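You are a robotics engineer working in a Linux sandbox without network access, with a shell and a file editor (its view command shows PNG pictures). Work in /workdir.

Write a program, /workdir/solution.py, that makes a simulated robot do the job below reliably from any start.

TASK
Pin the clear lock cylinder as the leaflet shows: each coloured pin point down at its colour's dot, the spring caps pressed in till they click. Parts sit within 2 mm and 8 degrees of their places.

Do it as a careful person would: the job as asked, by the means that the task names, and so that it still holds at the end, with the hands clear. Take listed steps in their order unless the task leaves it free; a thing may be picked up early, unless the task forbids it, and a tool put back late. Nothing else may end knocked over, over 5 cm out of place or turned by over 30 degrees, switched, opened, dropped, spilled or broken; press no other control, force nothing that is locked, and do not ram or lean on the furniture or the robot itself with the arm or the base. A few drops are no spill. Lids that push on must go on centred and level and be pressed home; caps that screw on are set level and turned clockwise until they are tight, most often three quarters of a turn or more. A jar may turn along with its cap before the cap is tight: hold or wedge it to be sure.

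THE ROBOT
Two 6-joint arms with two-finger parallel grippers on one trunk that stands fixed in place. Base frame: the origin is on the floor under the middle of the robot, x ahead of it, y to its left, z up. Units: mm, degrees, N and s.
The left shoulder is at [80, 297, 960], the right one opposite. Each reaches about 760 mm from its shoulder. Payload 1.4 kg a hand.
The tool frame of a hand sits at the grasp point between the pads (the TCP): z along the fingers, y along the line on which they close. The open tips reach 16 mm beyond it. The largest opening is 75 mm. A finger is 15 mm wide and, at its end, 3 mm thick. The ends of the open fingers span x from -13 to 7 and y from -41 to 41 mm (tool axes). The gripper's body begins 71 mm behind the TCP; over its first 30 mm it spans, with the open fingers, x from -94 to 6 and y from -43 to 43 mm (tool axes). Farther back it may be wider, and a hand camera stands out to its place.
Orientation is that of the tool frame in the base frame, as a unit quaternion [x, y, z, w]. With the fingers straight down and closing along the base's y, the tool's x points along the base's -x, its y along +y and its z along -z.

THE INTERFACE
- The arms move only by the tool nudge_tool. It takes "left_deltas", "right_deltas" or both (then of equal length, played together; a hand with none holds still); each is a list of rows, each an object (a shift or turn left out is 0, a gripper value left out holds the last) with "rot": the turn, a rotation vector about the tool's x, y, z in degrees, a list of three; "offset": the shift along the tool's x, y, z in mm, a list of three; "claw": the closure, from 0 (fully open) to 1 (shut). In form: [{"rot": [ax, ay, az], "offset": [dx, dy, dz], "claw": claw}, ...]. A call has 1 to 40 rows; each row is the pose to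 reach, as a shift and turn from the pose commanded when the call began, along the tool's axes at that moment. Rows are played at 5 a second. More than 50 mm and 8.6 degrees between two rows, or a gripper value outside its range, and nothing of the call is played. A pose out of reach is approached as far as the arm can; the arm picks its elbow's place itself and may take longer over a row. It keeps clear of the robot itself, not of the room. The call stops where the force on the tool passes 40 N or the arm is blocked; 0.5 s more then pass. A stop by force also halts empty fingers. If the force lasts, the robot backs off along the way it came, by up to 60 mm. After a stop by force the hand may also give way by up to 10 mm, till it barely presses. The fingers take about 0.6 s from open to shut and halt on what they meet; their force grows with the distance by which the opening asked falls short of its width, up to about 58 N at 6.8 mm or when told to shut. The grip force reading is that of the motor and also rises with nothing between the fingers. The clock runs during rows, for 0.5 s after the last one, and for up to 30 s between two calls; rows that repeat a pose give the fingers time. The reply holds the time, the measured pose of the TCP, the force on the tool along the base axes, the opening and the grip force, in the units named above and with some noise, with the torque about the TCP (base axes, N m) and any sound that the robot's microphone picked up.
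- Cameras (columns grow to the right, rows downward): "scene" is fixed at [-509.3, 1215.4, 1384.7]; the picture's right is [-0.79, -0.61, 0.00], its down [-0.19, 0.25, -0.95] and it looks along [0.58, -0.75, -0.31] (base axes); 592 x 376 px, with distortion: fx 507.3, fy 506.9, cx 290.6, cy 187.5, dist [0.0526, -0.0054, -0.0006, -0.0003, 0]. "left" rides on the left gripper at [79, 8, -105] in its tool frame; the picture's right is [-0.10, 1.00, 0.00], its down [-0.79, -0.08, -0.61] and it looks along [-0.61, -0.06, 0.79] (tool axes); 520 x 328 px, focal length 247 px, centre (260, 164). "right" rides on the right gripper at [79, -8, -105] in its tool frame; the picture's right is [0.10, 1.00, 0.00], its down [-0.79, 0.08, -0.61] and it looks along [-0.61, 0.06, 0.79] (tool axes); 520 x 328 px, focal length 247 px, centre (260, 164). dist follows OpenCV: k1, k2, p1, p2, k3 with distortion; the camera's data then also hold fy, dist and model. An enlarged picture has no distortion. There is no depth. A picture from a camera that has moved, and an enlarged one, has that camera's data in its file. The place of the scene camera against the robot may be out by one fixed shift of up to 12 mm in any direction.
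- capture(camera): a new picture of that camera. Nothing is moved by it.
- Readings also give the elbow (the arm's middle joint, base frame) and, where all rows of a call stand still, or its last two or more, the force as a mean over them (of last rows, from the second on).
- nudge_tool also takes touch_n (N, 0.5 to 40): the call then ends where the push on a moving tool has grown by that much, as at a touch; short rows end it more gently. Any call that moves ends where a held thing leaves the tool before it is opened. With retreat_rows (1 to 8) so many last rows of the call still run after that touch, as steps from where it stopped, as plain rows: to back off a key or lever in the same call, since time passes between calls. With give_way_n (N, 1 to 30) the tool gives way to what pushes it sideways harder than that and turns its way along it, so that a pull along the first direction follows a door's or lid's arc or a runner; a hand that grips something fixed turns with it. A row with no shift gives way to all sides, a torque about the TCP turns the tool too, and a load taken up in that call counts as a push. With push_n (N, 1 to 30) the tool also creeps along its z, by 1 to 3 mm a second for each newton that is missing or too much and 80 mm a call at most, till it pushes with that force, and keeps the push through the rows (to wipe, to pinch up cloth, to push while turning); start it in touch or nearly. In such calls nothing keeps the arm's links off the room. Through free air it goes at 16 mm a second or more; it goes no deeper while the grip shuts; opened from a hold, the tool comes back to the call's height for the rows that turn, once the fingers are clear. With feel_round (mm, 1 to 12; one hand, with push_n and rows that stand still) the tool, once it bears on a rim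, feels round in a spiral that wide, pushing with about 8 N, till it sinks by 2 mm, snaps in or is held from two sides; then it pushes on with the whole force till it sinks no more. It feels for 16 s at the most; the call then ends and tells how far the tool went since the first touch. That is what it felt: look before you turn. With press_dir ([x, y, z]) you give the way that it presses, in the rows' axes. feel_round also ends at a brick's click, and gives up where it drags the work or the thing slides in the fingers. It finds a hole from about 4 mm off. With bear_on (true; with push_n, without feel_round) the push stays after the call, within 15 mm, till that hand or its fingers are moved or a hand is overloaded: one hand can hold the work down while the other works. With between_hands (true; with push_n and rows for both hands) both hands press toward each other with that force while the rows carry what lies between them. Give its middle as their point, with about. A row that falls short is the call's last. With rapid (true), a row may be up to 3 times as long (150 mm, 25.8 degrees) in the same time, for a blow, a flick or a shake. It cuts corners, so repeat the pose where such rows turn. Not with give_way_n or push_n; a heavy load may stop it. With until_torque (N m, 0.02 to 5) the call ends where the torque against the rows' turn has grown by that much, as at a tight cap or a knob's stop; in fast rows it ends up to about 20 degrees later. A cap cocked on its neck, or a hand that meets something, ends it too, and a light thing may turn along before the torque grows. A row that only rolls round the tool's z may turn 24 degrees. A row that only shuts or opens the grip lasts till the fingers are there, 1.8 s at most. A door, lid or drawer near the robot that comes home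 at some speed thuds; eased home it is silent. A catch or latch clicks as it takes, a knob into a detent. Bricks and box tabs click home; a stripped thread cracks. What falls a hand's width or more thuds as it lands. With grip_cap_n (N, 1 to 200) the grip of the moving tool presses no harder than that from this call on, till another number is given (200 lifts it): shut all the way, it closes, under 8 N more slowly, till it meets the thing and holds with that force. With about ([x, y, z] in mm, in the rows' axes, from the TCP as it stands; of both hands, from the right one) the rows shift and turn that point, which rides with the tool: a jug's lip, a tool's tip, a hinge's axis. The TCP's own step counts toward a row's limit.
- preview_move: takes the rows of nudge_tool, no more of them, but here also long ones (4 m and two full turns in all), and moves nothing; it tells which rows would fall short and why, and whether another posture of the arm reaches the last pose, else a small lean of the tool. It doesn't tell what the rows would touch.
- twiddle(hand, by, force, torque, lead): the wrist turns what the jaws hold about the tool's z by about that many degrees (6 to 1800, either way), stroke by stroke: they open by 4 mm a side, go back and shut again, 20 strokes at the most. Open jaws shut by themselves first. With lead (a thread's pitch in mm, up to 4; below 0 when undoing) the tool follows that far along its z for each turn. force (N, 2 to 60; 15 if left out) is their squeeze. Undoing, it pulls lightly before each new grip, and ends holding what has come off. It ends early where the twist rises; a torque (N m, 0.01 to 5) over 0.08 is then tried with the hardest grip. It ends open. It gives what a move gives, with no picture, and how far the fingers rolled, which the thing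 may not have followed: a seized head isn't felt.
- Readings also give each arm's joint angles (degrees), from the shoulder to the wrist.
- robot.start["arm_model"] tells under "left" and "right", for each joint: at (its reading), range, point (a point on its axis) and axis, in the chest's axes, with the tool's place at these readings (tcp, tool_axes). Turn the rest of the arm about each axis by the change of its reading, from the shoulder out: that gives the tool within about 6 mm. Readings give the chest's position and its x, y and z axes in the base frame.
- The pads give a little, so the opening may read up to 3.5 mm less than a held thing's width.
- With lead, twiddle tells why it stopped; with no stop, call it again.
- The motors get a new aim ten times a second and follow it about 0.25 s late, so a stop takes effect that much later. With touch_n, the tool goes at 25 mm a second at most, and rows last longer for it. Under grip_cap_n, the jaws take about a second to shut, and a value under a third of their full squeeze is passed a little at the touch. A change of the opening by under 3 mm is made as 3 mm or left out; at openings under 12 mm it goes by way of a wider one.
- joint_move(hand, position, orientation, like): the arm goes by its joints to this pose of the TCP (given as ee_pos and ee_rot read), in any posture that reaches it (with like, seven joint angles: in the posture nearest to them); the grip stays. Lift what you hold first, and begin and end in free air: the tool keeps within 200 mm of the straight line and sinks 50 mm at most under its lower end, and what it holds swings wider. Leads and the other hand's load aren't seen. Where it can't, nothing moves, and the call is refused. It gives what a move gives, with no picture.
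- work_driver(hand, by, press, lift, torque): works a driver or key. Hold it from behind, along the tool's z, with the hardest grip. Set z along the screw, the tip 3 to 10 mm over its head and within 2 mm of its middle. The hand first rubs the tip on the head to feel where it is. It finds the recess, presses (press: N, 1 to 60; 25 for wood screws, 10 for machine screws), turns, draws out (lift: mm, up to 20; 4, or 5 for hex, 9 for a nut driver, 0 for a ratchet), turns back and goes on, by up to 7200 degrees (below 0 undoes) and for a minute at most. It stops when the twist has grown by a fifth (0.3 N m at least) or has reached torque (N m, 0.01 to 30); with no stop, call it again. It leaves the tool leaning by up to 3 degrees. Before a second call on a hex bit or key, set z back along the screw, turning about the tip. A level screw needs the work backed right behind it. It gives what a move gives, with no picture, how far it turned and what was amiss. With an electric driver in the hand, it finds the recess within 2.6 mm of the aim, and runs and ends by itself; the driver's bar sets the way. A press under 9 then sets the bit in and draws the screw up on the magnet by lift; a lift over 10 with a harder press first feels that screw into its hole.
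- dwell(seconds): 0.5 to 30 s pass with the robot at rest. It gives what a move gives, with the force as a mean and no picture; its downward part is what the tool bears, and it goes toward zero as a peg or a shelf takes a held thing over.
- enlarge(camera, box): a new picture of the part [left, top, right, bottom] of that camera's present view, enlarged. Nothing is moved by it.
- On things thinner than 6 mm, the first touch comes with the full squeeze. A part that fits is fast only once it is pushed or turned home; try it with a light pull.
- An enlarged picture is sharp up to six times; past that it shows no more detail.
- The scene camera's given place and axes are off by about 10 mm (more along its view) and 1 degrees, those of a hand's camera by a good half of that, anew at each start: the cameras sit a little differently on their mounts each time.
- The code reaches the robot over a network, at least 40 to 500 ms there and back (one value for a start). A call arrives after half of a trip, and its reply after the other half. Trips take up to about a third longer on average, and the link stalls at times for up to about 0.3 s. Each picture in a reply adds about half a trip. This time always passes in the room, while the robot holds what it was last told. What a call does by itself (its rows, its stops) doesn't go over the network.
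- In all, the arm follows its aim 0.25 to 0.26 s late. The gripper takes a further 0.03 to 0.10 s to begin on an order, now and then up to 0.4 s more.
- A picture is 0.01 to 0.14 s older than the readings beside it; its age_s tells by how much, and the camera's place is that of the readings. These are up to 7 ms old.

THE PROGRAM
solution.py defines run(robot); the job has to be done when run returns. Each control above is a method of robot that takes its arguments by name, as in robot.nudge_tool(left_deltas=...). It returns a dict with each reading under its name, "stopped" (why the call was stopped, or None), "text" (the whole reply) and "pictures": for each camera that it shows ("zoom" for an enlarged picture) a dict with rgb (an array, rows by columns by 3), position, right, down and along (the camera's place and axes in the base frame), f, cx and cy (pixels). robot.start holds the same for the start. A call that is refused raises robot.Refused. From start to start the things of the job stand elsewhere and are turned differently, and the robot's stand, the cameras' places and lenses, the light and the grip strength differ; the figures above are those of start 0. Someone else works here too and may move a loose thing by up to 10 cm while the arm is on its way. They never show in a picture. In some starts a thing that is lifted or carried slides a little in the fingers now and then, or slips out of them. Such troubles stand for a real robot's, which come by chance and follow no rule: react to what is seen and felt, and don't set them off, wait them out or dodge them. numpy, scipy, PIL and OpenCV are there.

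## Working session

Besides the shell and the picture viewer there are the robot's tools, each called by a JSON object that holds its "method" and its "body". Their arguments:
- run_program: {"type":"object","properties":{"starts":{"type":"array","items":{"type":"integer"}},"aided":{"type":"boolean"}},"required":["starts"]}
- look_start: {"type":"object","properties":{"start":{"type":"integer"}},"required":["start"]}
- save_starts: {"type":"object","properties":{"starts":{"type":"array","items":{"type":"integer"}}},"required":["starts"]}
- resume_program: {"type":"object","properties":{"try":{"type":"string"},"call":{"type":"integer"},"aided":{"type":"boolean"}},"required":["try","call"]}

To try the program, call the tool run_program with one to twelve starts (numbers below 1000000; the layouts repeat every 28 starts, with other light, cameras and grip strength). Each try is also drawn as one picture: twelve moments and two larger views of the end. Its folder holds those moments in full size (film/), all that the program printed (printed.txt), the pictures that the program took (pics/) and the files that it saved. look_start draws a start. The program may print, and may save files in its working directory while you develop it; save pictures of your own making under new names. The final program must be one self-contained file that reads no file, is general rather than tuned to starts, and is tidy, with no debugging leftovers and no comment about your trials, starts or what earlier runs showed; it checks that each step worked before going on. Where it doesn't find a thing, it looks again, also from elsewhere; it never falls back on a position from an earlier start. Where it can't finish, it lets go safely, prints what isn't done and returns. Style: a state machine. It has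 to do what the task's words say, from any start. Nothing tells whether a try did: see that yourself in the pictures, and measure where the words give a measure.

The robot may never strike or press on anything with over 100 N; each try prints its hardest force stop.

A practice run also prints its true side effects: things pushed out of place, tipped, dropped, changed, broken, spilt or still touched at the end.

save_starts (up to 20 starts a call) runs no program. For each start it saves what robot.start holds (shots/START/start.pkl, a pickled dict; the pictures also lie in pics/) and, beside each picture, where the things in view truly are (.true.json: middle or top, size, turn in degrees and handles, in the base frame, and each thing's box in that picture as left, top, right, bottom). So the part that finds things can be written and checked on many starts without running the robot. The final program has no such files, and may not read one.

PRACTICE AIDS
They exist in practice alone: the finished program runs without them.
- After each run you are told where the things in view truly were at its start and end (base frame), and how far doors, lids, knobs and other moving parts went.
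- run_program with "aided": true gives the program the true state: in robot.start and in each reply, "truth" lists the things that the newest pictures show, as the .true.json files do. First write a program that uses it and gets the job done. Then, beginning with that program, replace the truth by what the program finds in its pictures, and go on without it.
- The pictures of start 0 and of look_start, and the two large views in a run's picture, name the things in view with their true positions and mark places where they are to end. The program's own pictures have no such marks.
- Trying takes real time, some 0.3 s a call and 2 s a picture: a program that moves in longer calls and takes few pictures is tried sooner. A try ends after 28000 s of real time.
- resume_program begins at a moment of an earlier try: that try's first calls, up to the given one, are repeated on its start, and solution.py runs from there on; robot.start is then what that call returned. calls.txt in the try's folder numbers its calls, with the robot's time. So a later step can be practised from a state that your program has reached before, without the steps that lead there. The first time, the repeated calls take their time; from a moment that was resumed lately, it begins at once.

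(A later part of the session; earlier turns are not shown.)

View /workdir/my/v1.png

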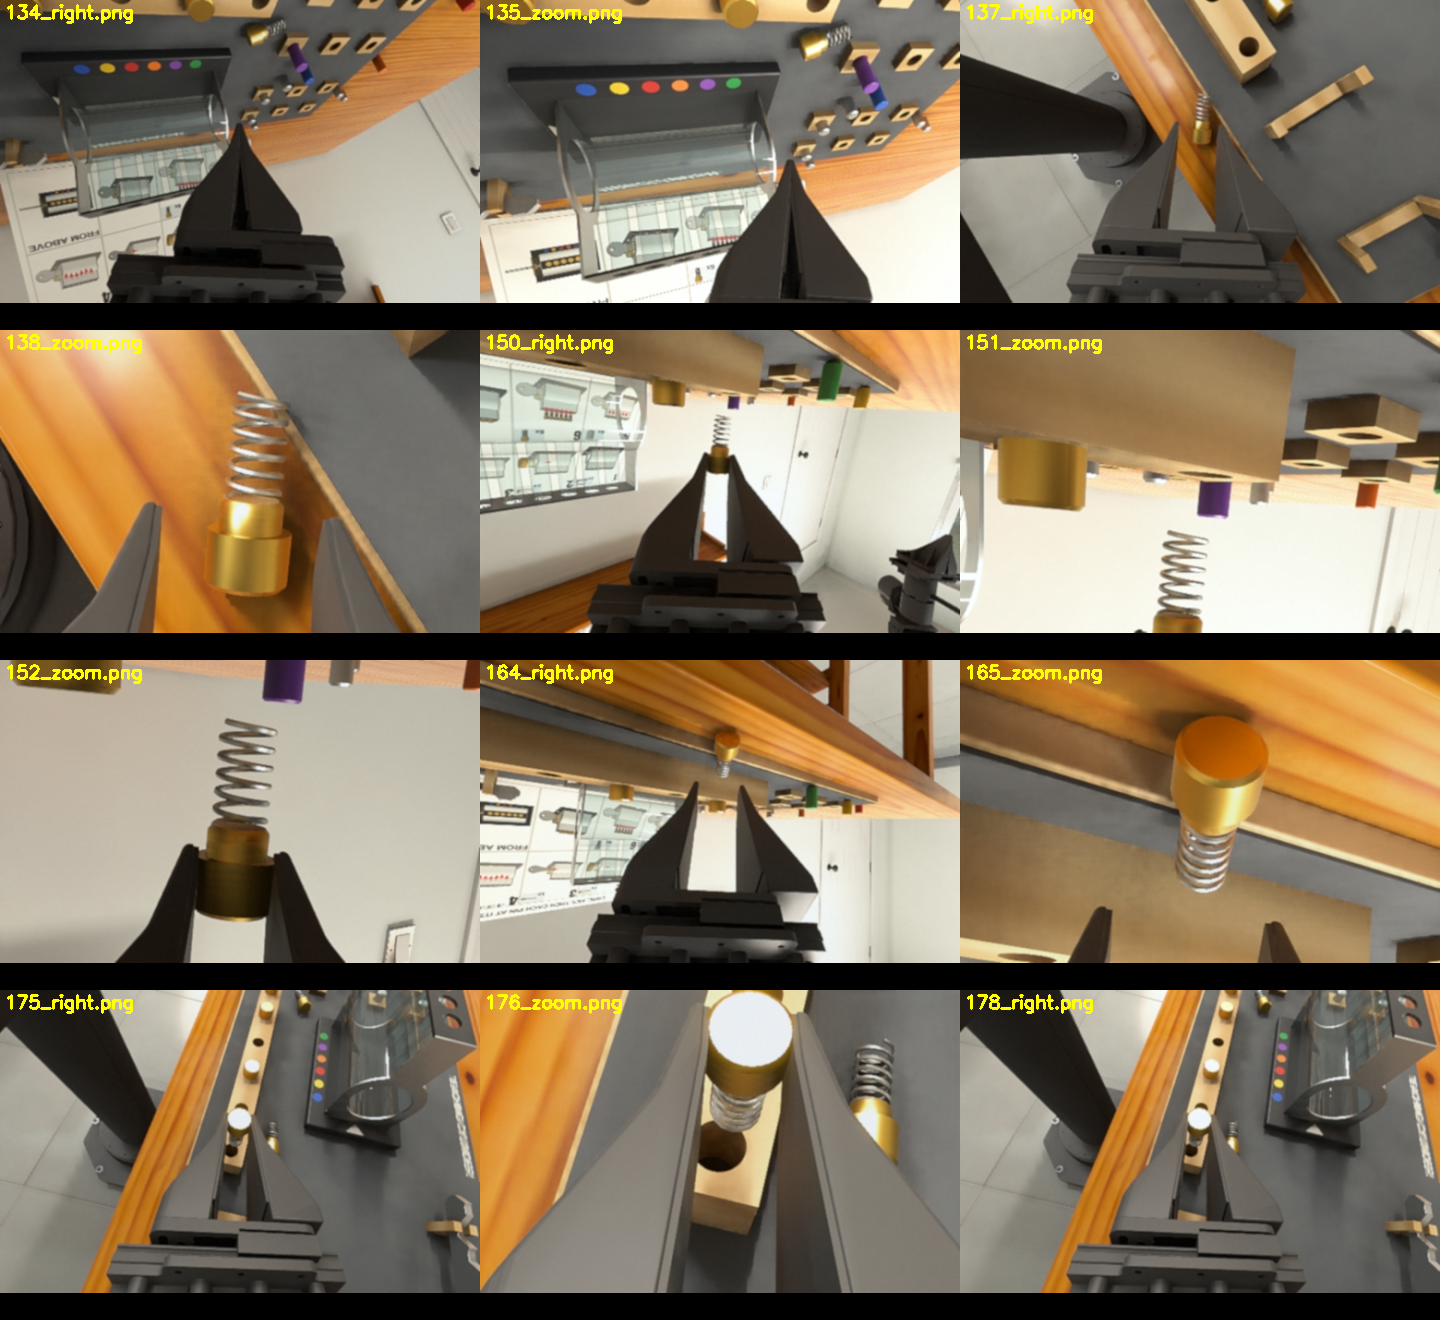

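View /workdir/my/v2.png

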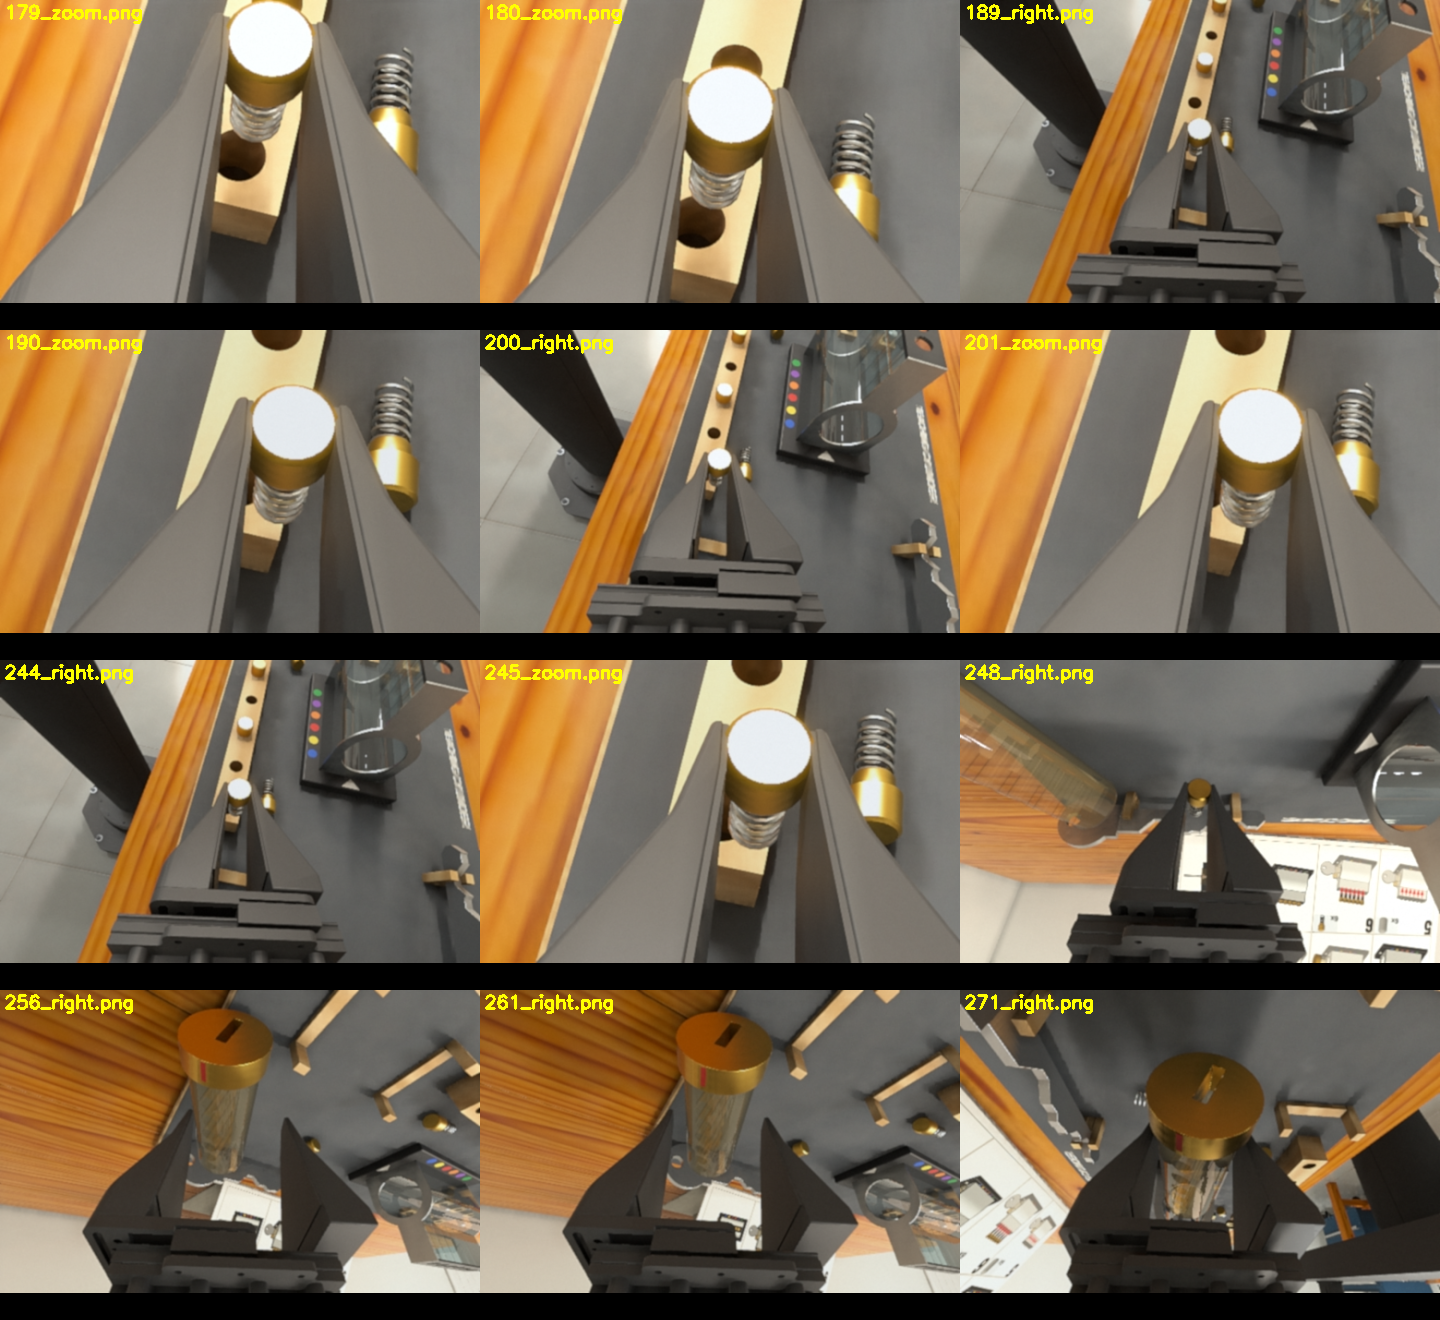

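View /workdir/my/v3.png

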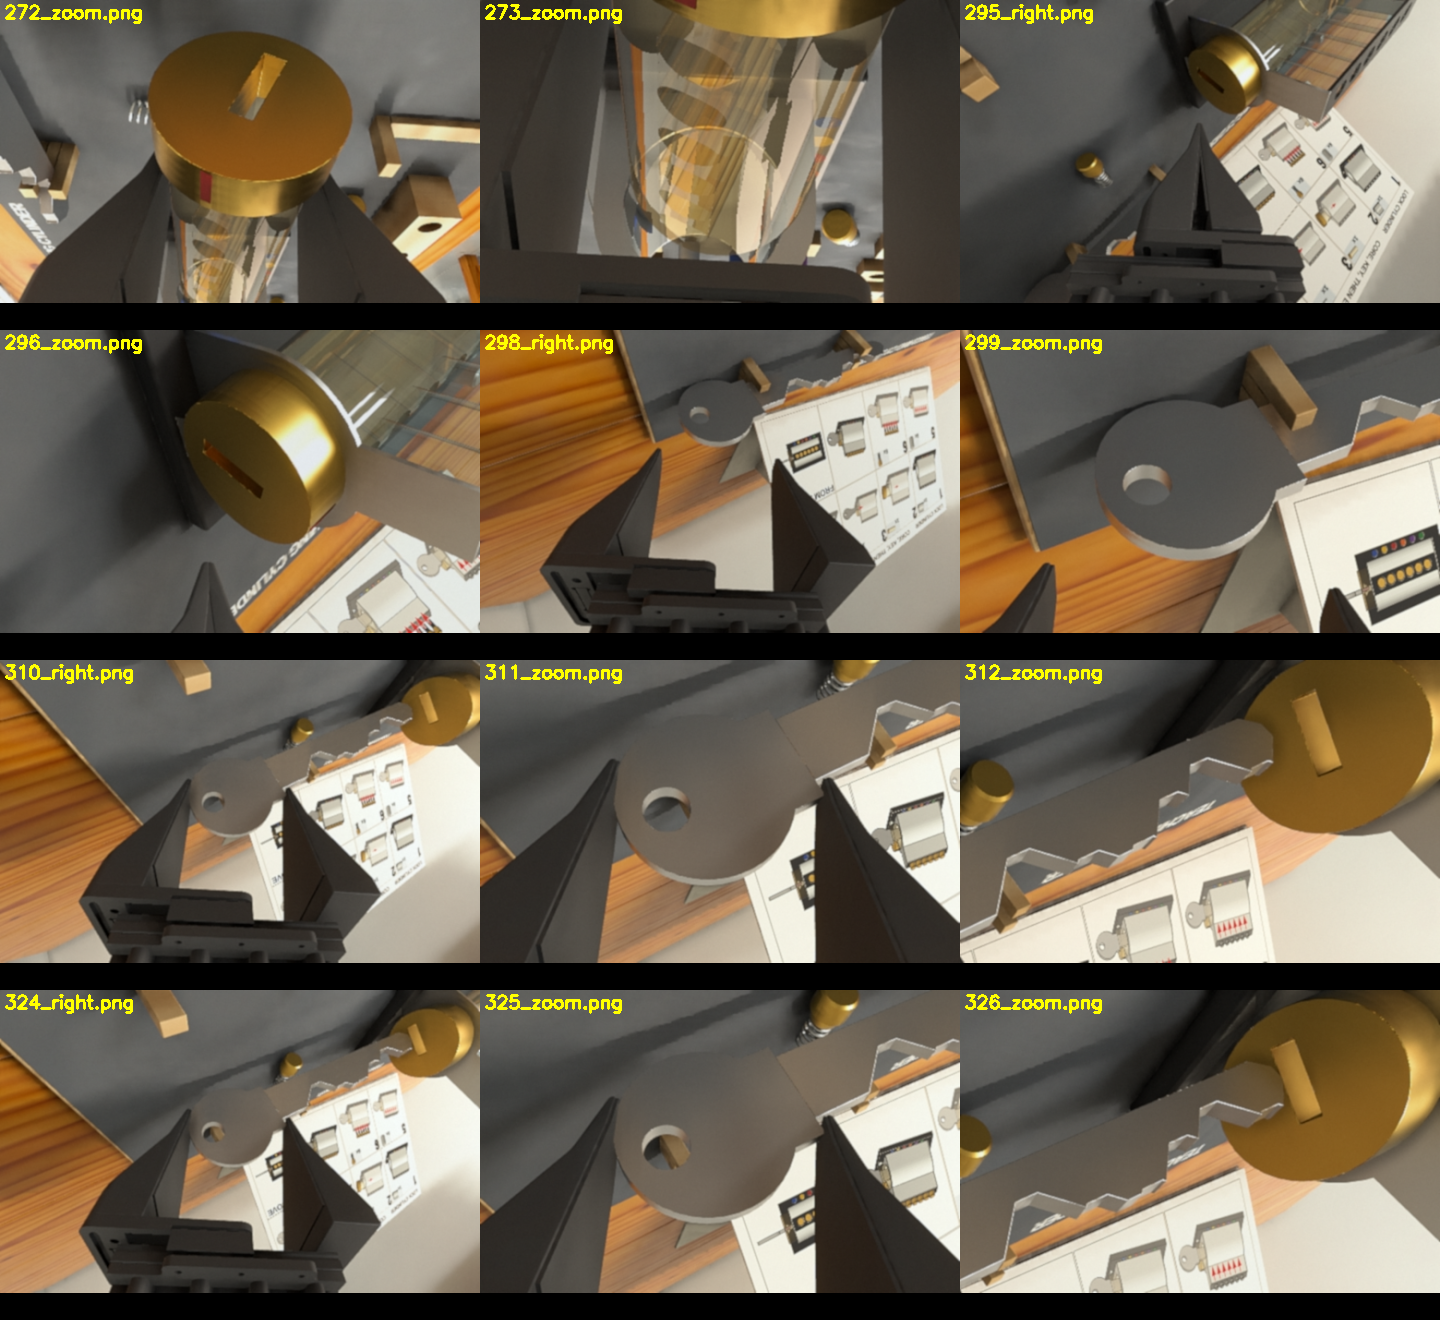

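```bash
cd /workdir; cat src/a_base.py src/d_arm.py
```

```text
"""Pins the clear teaching lock cylinder: core, key, key pins, driver pins, spring caps.

All places are in the kit's frame: the origin lies on the bench under the middle of the
board, x points away from the robot, y to its left, z up (mm, degrees). Each hand finds
itself in that frame by fitting the kit's fixed edges to its camera's pictures.
"""
import collections
import copy
import functools
import itertools

import cv2
import numpy as np
from scipy.linalg import block_diag
from scipy.spatial.transform import Rotation

# ---------------------------------------------------------------- the kit

MAT_Z = 11
BOARD = (-160, 140, -300, 340)
BENCH_FRONT, BENCH_HEIGHT = -210, 740
HOLDERS = [(x, y) for x in (-118, -60, 25, 83) for y in (185, 240, 295)]
HOLDER_Z = 19
RACK = [(-122, 118 - 42 * k) for k in range(6)]
RACK_Z = 38
LOCK_X, LOCK_FRONT, LOCK_BACK, LOCK_TOP = -5, -24.1, 104.1, 130.1
LOCK_MIDDLE = np.array([LOCK_X, 40, 0])
BORE_Z, BORE_R = 59, 25.1
CHAMBERS = [85 - 18 * k for k in range(6)]
DOT_X, DOT_Z = -47, 23.1
CRADLE_X, KEY_X = -105, 82
PIN_LENGTH = dict(red=19, yellow=22, green=25, orange=28, blue=31, purple=34)


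def block(x, y, half_x, half_y, top, foot=0):
    return (x - half_x, y - half_y, foot, x + half_x, y + half_y, top)


HOLDER_BLOCKS = [block(x, y, 12, 12, HOLDER_Z) for x, y in HOLDERS]
RACK_BLOCK = block(-122, 13, 12, 117, RACK_Z)
POSTS = ([block(CRADLE_X + s * 28.7, y, 3.1, 5, 39) for s in (-1, 1) for y in (-242, -145)]
         + [block(KEY_X + s * 6.3, y, 3, 4, 40) for s in (-1, 1) for y in (-214, -110)])
PLINTH = block(LOCK_X, 40, 49.8, 79.7, 22.3)
TOWER = block(LOCK_X, 40, 13.1, 64.1, LOCK_TOP)

# ---------------------------------------------------------------- geometry

EX, EY, EZ = np.eye(3)
inv = np.linalg.inv


def norm(v):
    return np.linalg.norm(v, axis=-1)


def unit(v):
    v = np.asarray(v, float)
    return v / np.maximum(norm(v)[..., None], 1e-9)


def turn(vector):
    return cv2.Rodrigues(np.radians(np.asarray(vector, float)))[0]


def turn_of(matrix):
    return np.degrees(Rotation.from_matrix(matrix[:3, :3]).as_rotvec())


def pose(rotation=np.eye(3), at=(0, 0, 0)):
    frame = np.eye(4)
    frame[:3, :3], frame[:3, 3] = rotation, at
    return frame


def twist(six):
    return pose(turn(six[3:]), six[:3])


def shifted(frame, by):
    return pose(at=by) @ frame


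def apply(frame, points):
    return np.asarray(points) @ frame[:3, :3].T + frame[:3, 3]


def swing(a, b):
    """The least rotation that takes direction a to direction b."""
    axis = np.cross(a, b)
    return turn(unit(axis) * np.degrees(np.arctan2(norm(axis), np.dot(a, b))))


def angle(a, b):
    return np.degrees(np.arccos(np.clip(np.dot(unit(a), unit(b)), -1, 1)))


def heading(v):
    return np.degrees(np.arctan2(v[1], v[0]))


def between(a, b, share):
    return pose(turn(share * turn_of(b[:3, :3] @ a[:3, :3].T)) @ a[:3, :3],
                a[:3, 3] + share * (b[:3, 3] - a[:3, 3]))


def attitude(azimuth, tilt=0, lean=0):
    """Tool axes: the camera faces the azimuth, the fingers tilt toward it and lean to its left."""
    return (turn([0, 0, azimuth]) @ turn([lean, 0, 0]) @ np.diag([-1., 1, -1])
            @ turn([0, -tilt, 0]))


def ground(points):
    """The height of board or bench under each point."""
    flat = np.asarray(points)[..., :2]
    return MAT_Z * ((flat > BOARD[::2]) & (flat < BOARD[1::2])).all(-1)


class Lock:
    """The housing stands loose on the mat. Its frame is the kit's, moved as far as it has slid."""

    frame = pose()

    @classmethod
    def slid(cls, x, y, yaw):
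        middle = pose(at=LOCK_MIDDLE)
        return cls.frame @ middle @ twist([x, y, 0, 0, 0, yaw]) @ inv(middle)

    @classmethod
    def to_kit(cls, points):
        return apply(cls.frame, points)

    @classmethod
    def from_kit(cls, points):
        return apply(inv(cls.frame), points)


# ---------------------------------------------------------------- arm kinematics

JOINT_LOW = np.array([-140, -85, 21, -85, -84, -114.])
JOINT_HIGH = np.array([140, 114, 170, 85, 84, 114.])
JOINT_AXIS = (2, 1, 1, 1, 2, 0)
JOINT_ZERO = (0, 0, 90, 0, 0, 0)
LINKS = ((0, 0, 0), (20, 0, 0), (0, 0, 264), (245, 0, 60), (74, 0, 0), (0, 0, 0))
FLANGE = pose(turn([0, 90, 0]), (166.3, 0, -44))
LINK_MASS = np.array([0, 1.47, .98, .47, .4, .7])
LINK_MIDDLE = ((0, 0, 0), (0, 0, 130), (120, 0, 55), (60, 0, 50), (35, 0, 0), (80, 0, 0))


def link_frames(q):
    frame, frames = np.eye(4), []
    for value, axis, zero, link in zip(q, JOINT_AXIS, JOINT_ZERO, LINKS):
        frame = frame @ pose(turn(np.eye(3)[axis] * (value - zero)), link)
        frames.append(frame)
    return np.array(frames)


def forward(q):
    """The tool's pose, seen from the first joint's axis at shoulder height."""
    return link_frames(q)[-1] @ FLANGE


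def inverse(tool):
    """Joint angles for one tool pose or a stack of them; NaN where out of reach."""
    flange = tool @ inv(FLANGE)
    wrist, axes = flange[..., :3, 3], flange[..., :3, :3]
    first = np.arctan2(wrist[..., 1], wrist[..., 0])
    cos, sin = np.cos(first)[..., None], np.sin(first)[..., None]
    out = cos * axes[..., 0, :] + sin * axes[..., 1, :]
    side = cos * axes[..., 1, :] - sin * axes[..., 0, :]
    pitch = np.arctan2(-axes[..., 2, 0], out[..., 0])
    reach = norm(wrist[..., :2]) - LINKS[1][0] - LINKS[4][0] * np.cos(pitch)
    rise = wrist[..., 2] + LINKS[4][0] * np.sin(pitch)
    upper, fore = norm(LINKS[2]), norm(LINKS[3])
    with np.errstate(invalid='ignore'):
        bend = np.arccos((reach**2 + rise**2 - upper**2 - fore**2) / (2 * upper * fore))
    second = np.arctan2(reach, rise) - np.arctan2(fore * np.sin(bend), upper + fore * np.cos(bend))
    third = bend + np.arctan2(LINKS[3][2], LINKS[3][0])
    return np.degrees(np.stack([first, second, third, pitch - second - third + np.pi / 2,
                                np.arcsin(np.clip(side[..., 0], -1, 1)),
                                np.arctan2(-side[..., 2], side[..., 1])], -1))


def joint_room(q):
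    """Degrees left to the nearest joint limit; negative where the pose can't be had."""
    return np.nan_to_num(np.minimum(q - JOINT_LOW, JOINT_HIGH - q), nan=-99).min(-1)


def gravity_torque(q):
    frames = link_frames(q)
    middles = np.einsum('nij,nj->ni', frames[:, :3, :3], LINK_MIDDLE) + frames[:, :3, 3]
    levers = np.einsum('ik,ikj->ij', np.triu(LINK_MASS), middles - frames[:, None, :3, 3])
    return (np.cross(levers, -9.81e-3 * EZ) * frames[np.arange(6), :3, JOINT_AXIS]).sum(1)


def jacobian(q, point=(0, 0, 0)):
    """Shift of a tool point and turn of the tool for one degree of each joint."""
    frames = link_frames(q)
    axes = frames[np.arange(6), :3, JOINT_AXIS]
    levers = apply(frames[-1] @ FLANGE, point) - frames[:, :3, 3]
    return np.vstack([np.radians(np.cross(axes, levers)).T, axes.T])


# ---------------------------------------------------------------- one arm

STIFFNESS = np.radians([80, 80, 80, 12, 12, 12])       # N m for each degree of a joint
FRICTION = np.array([.26, .28, .4, .5, .5, .42])       # degrees by which a joint trails its aim
WEIGHT = dict(core=3., key=1.1)


class Trouble(Exception):
    """A step did not work out."""


def read_camera(picture):
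    axes = Rotation.from_matrix(np.array([picture[k] for k in ('right', 'down', 'along')]).T)
    return pose(axes.as_matrix(), picture['position'])


class Arm:
    """One arm with its camera: learns where the hand truly is and moves it in the kit's frame."""

    # What the arm's readings leave out: joint zeros, camera mount, shoulder place, sag,
    # play, and a remainder that fades as the joints move on.
    ZERO, MOUNT, SHOULDER, SAG, PLAY, REST = (slice(6 * k, 6 * k + 6) for k in range(6))
    USUAL = np.r_[np.zeros(18), 0, .05, .02, .5, .4, 0, -.17, -.05, 0, -.03, -.03, -.06, np.zeros(6)]
    DOUBT = np.r_[.6, .6, .6, 3, 3, 3, 5, 5, 6, 1, 1, 1, 15, 15, 15, .4, .4, 4,
                  .001, .05, .1, .3, .3, .001, .08, .03, .03, .04, .04, .04,
                  .12, .05, .05, .1, .1, .1]

    def __init__(self, robot, name):
        self.robot, self.name = robot, name
        self.side = 1 if name == 'left' else -1
        start = robot.start
        first_joint = np.array(start['arm_model'][name]['point'][0]) * (1, 1, 0)
        self.shoulder = pose(at=np.round(start['chest position']) + first_joint)
        self.home = np.array([45 * self.side, 0, 100, 70, 0, 0.])
        self.unlearn()
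        self.way, self.lag, self.friction = np.zeros(6), np.zeros(6), FRICTION
        self.q = self.aim = self.joints(start)
        self.gap = start[name + '_finger_gap']
        self.reply = start
        self.mount = inv(self.read_pose(start)) @ read_camera(start['pictures'][name])
        self.wide = View(start['pictures'][name])
        self.knows_fingers = self.knows_aim = self.crept = False
        self.held = None                            # the part in the fingers, in the tool's frame
        self.lost = None                            # the last one, where it left them unasked
        self.shunned = []                           # poses of the tool in which a step has failed
        self.sounds = ''
        self.other = None

    # ---- readings

    def read_pose(self, reply):
        return pose(Rotation.from_quat(reply[self.name + '_ee_rot']).as_matrix(),
                    reply[self.name + '_ee_pos'])

    def joints(self, reply):
        """The joint angles, made finer by the tool's pose in the same reply."""
        a, s = reply[self.name + '_joint angles'], self.side
        q = np.array([-s * a[0], a[1], a[3], a[4], s * (a[5] - 90), -s * a[6]])
        model, read = self.shoulder @ forward(q), self.read_pose(reply)
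        weight = 1 / np.array([.08, .08, .08, .04, .04, .04])
        miss = weight * np.r_[read[:3, 3] - model[:3, 3], turn_of(read @ inv(model))]
        slopes = jacobian(q) * weight[:, None]
        return q + np.linalg.solve(slopes.T @ slopes + np.eye(6) / .035**2, slopes.T @ miss)

    def note(self, reply):
        q = self.joints(reply)
        moved = q - self.q
        self.way = np.clip(self.way + moved * (np.abs(moved) > .04) / .15, -1, 1)
        keep = np.ones(len(self.errors))
        keep[self.REST] = np.exp(-.003 - np.abs(moved) / 3 - np.abs(moved).max() / 20)
        self.errors = self.errors * keep
        self.spread = self.spread * np.outer(keep, keep) + np.diag((1 - keep**2) * self.DOUBT**2)
        self.q, self.gap, self.reply = q, reply[self.name + '_finger_gap'], reply
        self.sounds += str(reply.get('heard') or '')
        self.friction = FRICTION + (0, .07, 0, 0, 0, 0) * np.abs(gravity_torque(q))
        self.lag = self.aim + self.droop(q) - q

    def strain(self):
        """How far each joint is held off its aim, beyond what friction explains."""
        return self.lag - np.clip(self.lag, -1.3 * self.friction, 1.3 * self.friction)

    def give(self, q, point, force):
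        """How far the joints yield to a force (N, in the kit's axes) on a point of the tool."""
        return np.degrees(force @ self.root[:3, :3] @ jacobian(q, point)[:3]) / 1000 / STIFFNESS

    def droop(self, q):
        if self.held is None or self.held.small:
            return np.zeros(6)
        return self.give(q, self.held.middle, -WEIGHT[self.held.kind] * EZ)

    # ---- where the hand truly is

    def bent(self, q, errors, torque):
        return (q + errors[self.ZERO] + errors[self.SAG] * torque + errors[self.PLAY] * self.way
                + errors[self.REST] - .07 * self.strain())

    def camera(self, errors=None, torque=None):
        errors = self.errors if errors is None else errors
        torque = gravity_torque(self.q) if torque is None else torque
        return (self.in_kit @ twist(errors[self.SHOULDER]) @ forward(self.bent(self.q, errors, torque))
                @ self.mount @ twist(errors[self.MOUNT]))

    @property
    def root(self):
        return self.in_kit @ twist(self.errors[self.SHOULDER])

    @property
    def lens(self):
        """The camera's pose in the tool's frame."""
        return self.mount @ twist(self.errors[self.MOUNT])

    def tool(self, q=None):
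        """The true pose of the tool, now or at other joint readings."""
        q = self.q if q is None else q
        return self.root @ forward(self.bent(q, self.errors, gravity_torque(q)))

    def load(self):
        """The held part in the kit's frame."""
        return self.held.moved(self.tool())

    def solve(self, tool):
        """The joint readings at which the tool truly has a pose (roughly, for a stack of poses)."""
        q = inverse(inv(self.root) @ tool)
        near = q - self.errors[self.ZERO] if q.ndim == 1 and not np.isnan(q).any() else self.q
        return q - self.bent(0, self.errors, gravity_torque(near))

    def camera_slopes(self):
        torque = gravity_torque(self.q)
        back = inv(self.camera(torque=torque))
        steps = np.array([back @ self.camera(self.errors + .001 * e, torque)
                          for e in np.eye(len(self.errors))])
        return np.c_[steps[:, :3, 3], np.degrees(steps[:, (2, 0, 1), (1, 2, 0)])].T / .001

    def unlearn(self):
        self.in_kit, self.errors, self.spread = None, self.USUAL.copy(), np.diag(self.DOUBT**2)

    def learn(self, seen, information):
        """Takes a camera pose, found with this much information, into the arm's errors."""
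        noise = inv(information + 1e-6 * np.eye(6)) + np.diag([.1, .1, .1, .02, .02, .02])**2
        before = self.errors
        for _ in range(3):
            slopes, step = self.camera_slopes(), inv(self.camera()) @ seen
            miss = np.r_[step[:3, 3], turn_of(step)]
            gain = self.spread @ slopes.T @ inv(slopes @ self.spread @ slopes.T + noise)
            self.errors = before + gain @ (miss + slopes @ (self.errors - before))
            if norm(miss) < 3:
                break
        self.spread = self.spread - gain @ slopes @ self.spread
        self.spread = (self.spread + self.spread.T) / 2

    # ---- looking

    def view_of(self, picture):
        self.crept |= stride(read_camera(picture), self.read_pose(self.reply) @ self.mount) > 2.3
        margin = 1 if self.knows_fingers else 8
        hidden = [apply(inv(self.lens), hull) for hull in hand_hulls(self.gap, margin)]
        return View(picture, None if self.in_kit is None else self.camera(), hidden)

    def snap(self):
        return self.view_of(self.robot.capture(camera=self.name)['pictures'][self.name])

    def enlarge(self, pixel, times):
        half = self.wide.size / times / 2
        middle = np.clip(pixel, half, self.wide.size - half)
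        box = np.rint(np.r_[middle - half, middle + half]).astype(int).tolist()
        return self.view_of(self.robot.enlarge(camera=self.name, box=box)['pictures']['zoom'])

    def panorama(self):
        """The whole view at twice the detail, put together from its enlarged quarters."""
        w, h = (self.wide.size // 2).tolist()
        tiles = [[self.robot.enlarge(camera=self.name, box=[x, y, x + w, y + h])['pictures']['zoom']
                  for x in (0, w)] for y in (0, h)]
        whole = joined(*[joined(upper['rgb'], lower['rgb']) for upper, lower in zip(*tiles)])
        return self.view_of(dict(tiles[0][0], rgb=whole))

    def close_up(self, point, span):
        """An enlarged view, span mm high, round a point."""
        wide = self.wide
        wide.camera = self.camera()
        return self.enlarge(wide.project(point), np.clip(wide.size[1] / span / wide.scale(point), 1.2, 6))

    def at_rest(self, take):
        """The views that take() returns, taken again if the arm has moved since its last readings."""
        for _ in range(3):
            self.crept = False
            views = take()
            if not self.crept:
                break
            self.note(self.robot.dwell(seconds=1))
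        return views

    def locate(self, views, rods=()):
        """Corrects the hand's place by views taken just now; tells how well they matched the kit."""
        slopes, camera = self.camera_slopes(), self.camera()
        spread = slopes @ self.spread @ slopes.T + np.diag([.15, .15, .15, .03, .03, .03])**2
        for widen, enough in ((1, .4), (12, .52)):
            x, information, share, lock = fit_camera(views, camera, spread * widen, rods, .3 * widen)
            if share > enough:
                break
        else:
            return 0
        if widen > 1:
            self.spread[self.REST, self.REST] += widen * np.diag(self.DOUBT[self.REST]**2)
        unbiased = x + np.linalg.solve(information + 1e-3 * np.eye(6), inv(spread * widen) @ x)
        self.learn(camera @ twist(unbiased), information)
        Lock.frame = lock
        for view in views:
            view.camera = self.camera()
        return share

    def learn_fingers(self):
        """Finds how the camera sits on the hand from the fingers' outline, open and shut."""
        views = []
        for gap in (FULL_GAP, 20):
            self.grip(gap)
            views.append(self.enlarge((260, 185), 2.2))
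            views[-1].free[:], views[-1].gap = 1, self.gap
        spread = self.spread[self.MOUNT, self.MOUNT]
        x, information, share = fit_edges(
            views, lambda eye, x, view: finger_edges(view.gap),
            lambda x, view: inv(self.mount @ twist(self.errors[self.MOUNT] + x)), spread)
        if share > .5:
            noise = inv(information + 1e-6 * np.eye(6)) + np.diag([.3, .1, .3, .02, .02, .02])**2
            gain = self.spread[:, self.MOUNT] @ inv(spread + noise)
            self.errors = self.errors + self.spread[:, self.MOUNT] @ inv(spread) @ x
            self.spread = self.spread - gain @ self.spread[self.MOUNT]
            self.knows_fingers = True

    # ---- moving

    def anchor(self):
        """Makes the present pose the commanded one, so that the aim is known exactly."""
        here = self.shoulder @ forward(self.q)
        self.aim, self.knows_aim = self.q, True
        try:
            self.note(self.robot.joint_move(
                hand=self.name, position=here[:3, 3].tolist(),
                orientation=Rotation.from_matrix(here[:3, :3]).as_quat().tolist(),
                like=self.reply[self.name + '_joint angles']))
        except self.robot.Refused:
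            self.knows_aim = False

    def play(self, aims, gap=None, **options):
        """Sends joint aims as rows, the fingers going to gap at the end; tells whether all were played."""
        aims = [row for a, b in zip([self.aim, *aims], aims)
                for row in np.linspace(a, b, 2 + int(stride(forward(a), forward(b)) / 45))[1:]]
        for first in range(0, len(aims), 40):
            batch, back = aims[first:first + 40], inv(forward(self.aim))
            steps = [back @ forward(aim) for aim in batch]
            rows = [dict(rot=turn_of(s).tolist(), offset=s[:3, 3].tolist()) for s in steps]
            if gap is not None and first + 40 >= len(aims):
                for row in rows[-3:]:
                    row['claw'] = float(np.clip(1 - gap / FULL_GAP, 0, 1))
            reply = self.robot.nudge_tool(**{self.name + '_deltas': rows}, **options)
            self.aim = batch[-1]
            self.note(reply)
            self.other.note(reply)
            cut_short = reply['stopped'] or 'short by' in reply['text']
            for arm in (self.other, self):
                # A stop takes the aims of both arms away.
                if cut_short or not arm.knows_aim:
                    arm.anchor()
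            if self.held and self.gap < 2:
                self.lost, self.held = self.load(), None
                raise Trouble(f'the {self.lost.kind} slipped out of the fingers')
            if cut_short:
                return False
        return True

    def follow(self, path, gap=None, push=np.zeros(6)):
        """Takes the joints along a path, aiming past it by what friction holds them back."""
        aims, at = [], self.q
        lead = np.clip(self.lag / self.friction, -.5, .5)
        path = np.array(path)
        moving = np.abs(path - at).max(0) > .03
        for k, q in enumerate(path):
            ahead = path[min(k + 1, len(path) - 1)] - at
            lead = np.where(moving & (np.abs(ahead) > .01), np.sign(ahead), lead)
            aims.append(q - self.droop(q) + lead * self.friction + push)
            at = q
        return self.play(aims, gap)

    def travel(self, *stations, gap=None, pace=30):
        """Goes by the joints through other joint readings, easing in and out."""
        corners = np.vstack([np.linspace(a, b, 7)[:-1] for a, b in zip([self.q, *stations], stations)]
                            + [stations[-1]])
        poses = [forward(q) for q in corners]
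        gone = np.cumsum([0, *map(stride, poses, poses[1:])])
        marks = gone[-1] * eased(gone[-1] / pace)
        return self.follow(np.array([np.interp(marks, gone, joint) for joint in corners.T]).T, gap)

    def route(self, goal, room):
        """Stations on a free way to other joint readings; room(q) is the clearance along a path."""
        ends = min(room(self.q[None])[0], 14), min(room(goal[None])[0], 14)
        best, widest = [goal], -np.inf
        for lift, lower, home in [(0, 0, 0), (40, 0, 0), (0, 40, 0), (40, 40, 0), (100, 40, 0),
                                  (40, 100, 0), (160, 0, 0), (0, 160, 0), (160, 50, 0),
                                  (50, 160, 0), (160, 160, 0), (160, 160, 1)]:
            stations = [*self.risen(self.q, lift), *[self.home] * home,
                        *self.risen(goal, lower)[::-1], goal]
            path = np.vstack([np.linspace(a, b, 3 + int(np.abs(a - b).max() / 2))
                              for a, b in zip([self.q, *stations], stations)])
            tips = np.array([forward(q)[:3, 3] for q in path])
            wanted = np.minimum(14, np.minimum(ends[0] - 1.5 + .1 * norm(tips - tips[0]),
                                               ends[1] - 1.5 + .1 * norm(tips - tips[-1])))
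            spare = (room(path) - wanted).min()
            if spare > widest:
                best, widest = stations, spare
            if spare >= 0:
                break
        if widest < -8:
            raise Trouble(f'no free way for the {self.name} hand')
        return best

    def risen(self, q, height):
        """Joint readings on the way up from others, drawing in where the arm is too short."""
        stations, tool = [], forward(q)
        for _ in range(0, height, 20):
            tool = shifted(tool, 20 * EZ)
            for _ in range(12):
                if joint_room(inverse(tool)) > 0:
                    q = inverse(tool)
                    break
                tool = shifted(tool, -4 * unit(tool[:3, 3] * (1, 1, 0)))
            else:
                q = np.clip(q - (0, 2.5, 0, 0, 0, 0), JOINT_LOW, JOINT_HIGH)
                tool = forward(q)
            stations.append(q)
        return stations

    def balls(self):
        """The whole arm as it stands, for the other arm to keep clear of."""
        return np.vstack([carried(self.tool(), hand_balls(self.gap)[-41:]),
                          carried(self.tool(), np.array([[-10, 0, -12, 22 + self.gap / 3]])),
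                          link_balls(self.root, self.q)])

    def glide(self, goal, pace=12, gap=None, push=np.zeros(6)):
        """Takes the tool along a straight line to a pose."""
        here = self.tool()
        rows = max(norm(goal[:3, 3] - here[:3, 3]) / pace, norm(turn_of(inv(here) @ goal)) / 4)
        path = [self.solve(between(here, goal, s)) for s in eased(rows)]
        if joint_room(np.array(path)).min() < -2.5:
            raise Trouble(f'the {self.name} hand cannot reach')
        return self.follow(path, gap, push)

    def miss(self, goal, point):
        here = self.tool()
        return np.r_[apply(goal, point) - apply(here, point), turn_of(goal @ inv(here))]

    def trim(self, goal, point=(0, 0, 0), within=(.6, .6, 1.2), turned=1.2, tries=6):
        """Works a point of the tool to its goal with the few joints that serve best.

        A joint at rest jumps when it breaks free, so each one that moves adds some scatter.
        """
        weight = 1 / np.r_[within, np.broadcast_to(turned, 3)]
        extra = np.zeros(6)
        for _ in range(tries):
            miss = self.miss(goal, point) * weight
            if np.abs(miss).max() < 1:
                return True
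            axes = np.kron(np.eye(2), self.root[:3, :3])
            step = fewest_joints(axes @ jacobian(self.q, point) * weight[:, None], miss,
                                 .17 * self.friction)
            before, way = self.q, np.sign(step)
            extra = np.where(extra * way > 0, extra, 0)
            resting = np.clip(self.lag, -.5 * self.friction, .5 * self.friction)
            aim = self.q - self.droop(self.q) + np.where(way, step + way * self.friction + extra, resting)
            if not self.play([aim - .5 * step, aim - .15 * step, aim]):
                return False
            extra += np.where((self.q - before) * way < .3 * np.abs(step), .2 * way * self.friction, 0)
        return np.abs(self.miss(goal, point) * weight).max() < 1

    def lean(self, rest, point, forces):
        """From the aim rest, leans a point of the tool on what it touches with each force in turn."""
        return self.play([rest + self.give(self.q, point, force) for force in forces])

    def grip(self, gap, force=200):
        self.play([self.aim], gap, grip_cap_n=force)


def stride(a, b):
    """The size of a step between two poses in mm, a degree counting as six."""
    return max(norm(a[:3, 3] - b[:3, 3]), 6 * norm(turn_of(inv(a) @ b)))


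def eased(rows):
    """Shares of a way that would take so many rows at full pace, with a soft start and end."""
    count = int(np.ceil(rows)) + 3
    speed = np.minimum(1, np.minimum(np.arange(1, count + 1) / 2.5, np.arange(count, 0, -1) / 4.5))
    return np.cumsum(speed) / speed.sum()


def fewest_joints(slopes, miss, scatter):
    """The joint step with the least expected miss, counting each moved joint's scatter."""
    best, least = None, np.inf
    for chosen in list(itertools.product((0, 1), repeat=6))[1:]:
        used = slopes * chosen
        step = np.linalg.solve(used.T @ used + .02 * np.eye(6), used.T @ miss)
        stuck = np.abs(step) < 1.2 * scatter
        cost = ((miss - used @ step)**2).sum() + ((used * scatter * (1 + stuck))**2).sum()
        if cost < least:
            best, least = step, cost
    return best


def sweeping(push, toward):
    """Forces that keep up a push while a sideways force grows, weaving from side to side."""
    share = np.linspace(0, 1, 13)[:, None]
    weave = .6 * np.sin(5 * np.pi * share) * np.cross(unit(push), toward)
    return [*(push + (.3 + .7 * share) * (toward + weave)), 1.5 * push, 1.5 * push]
```

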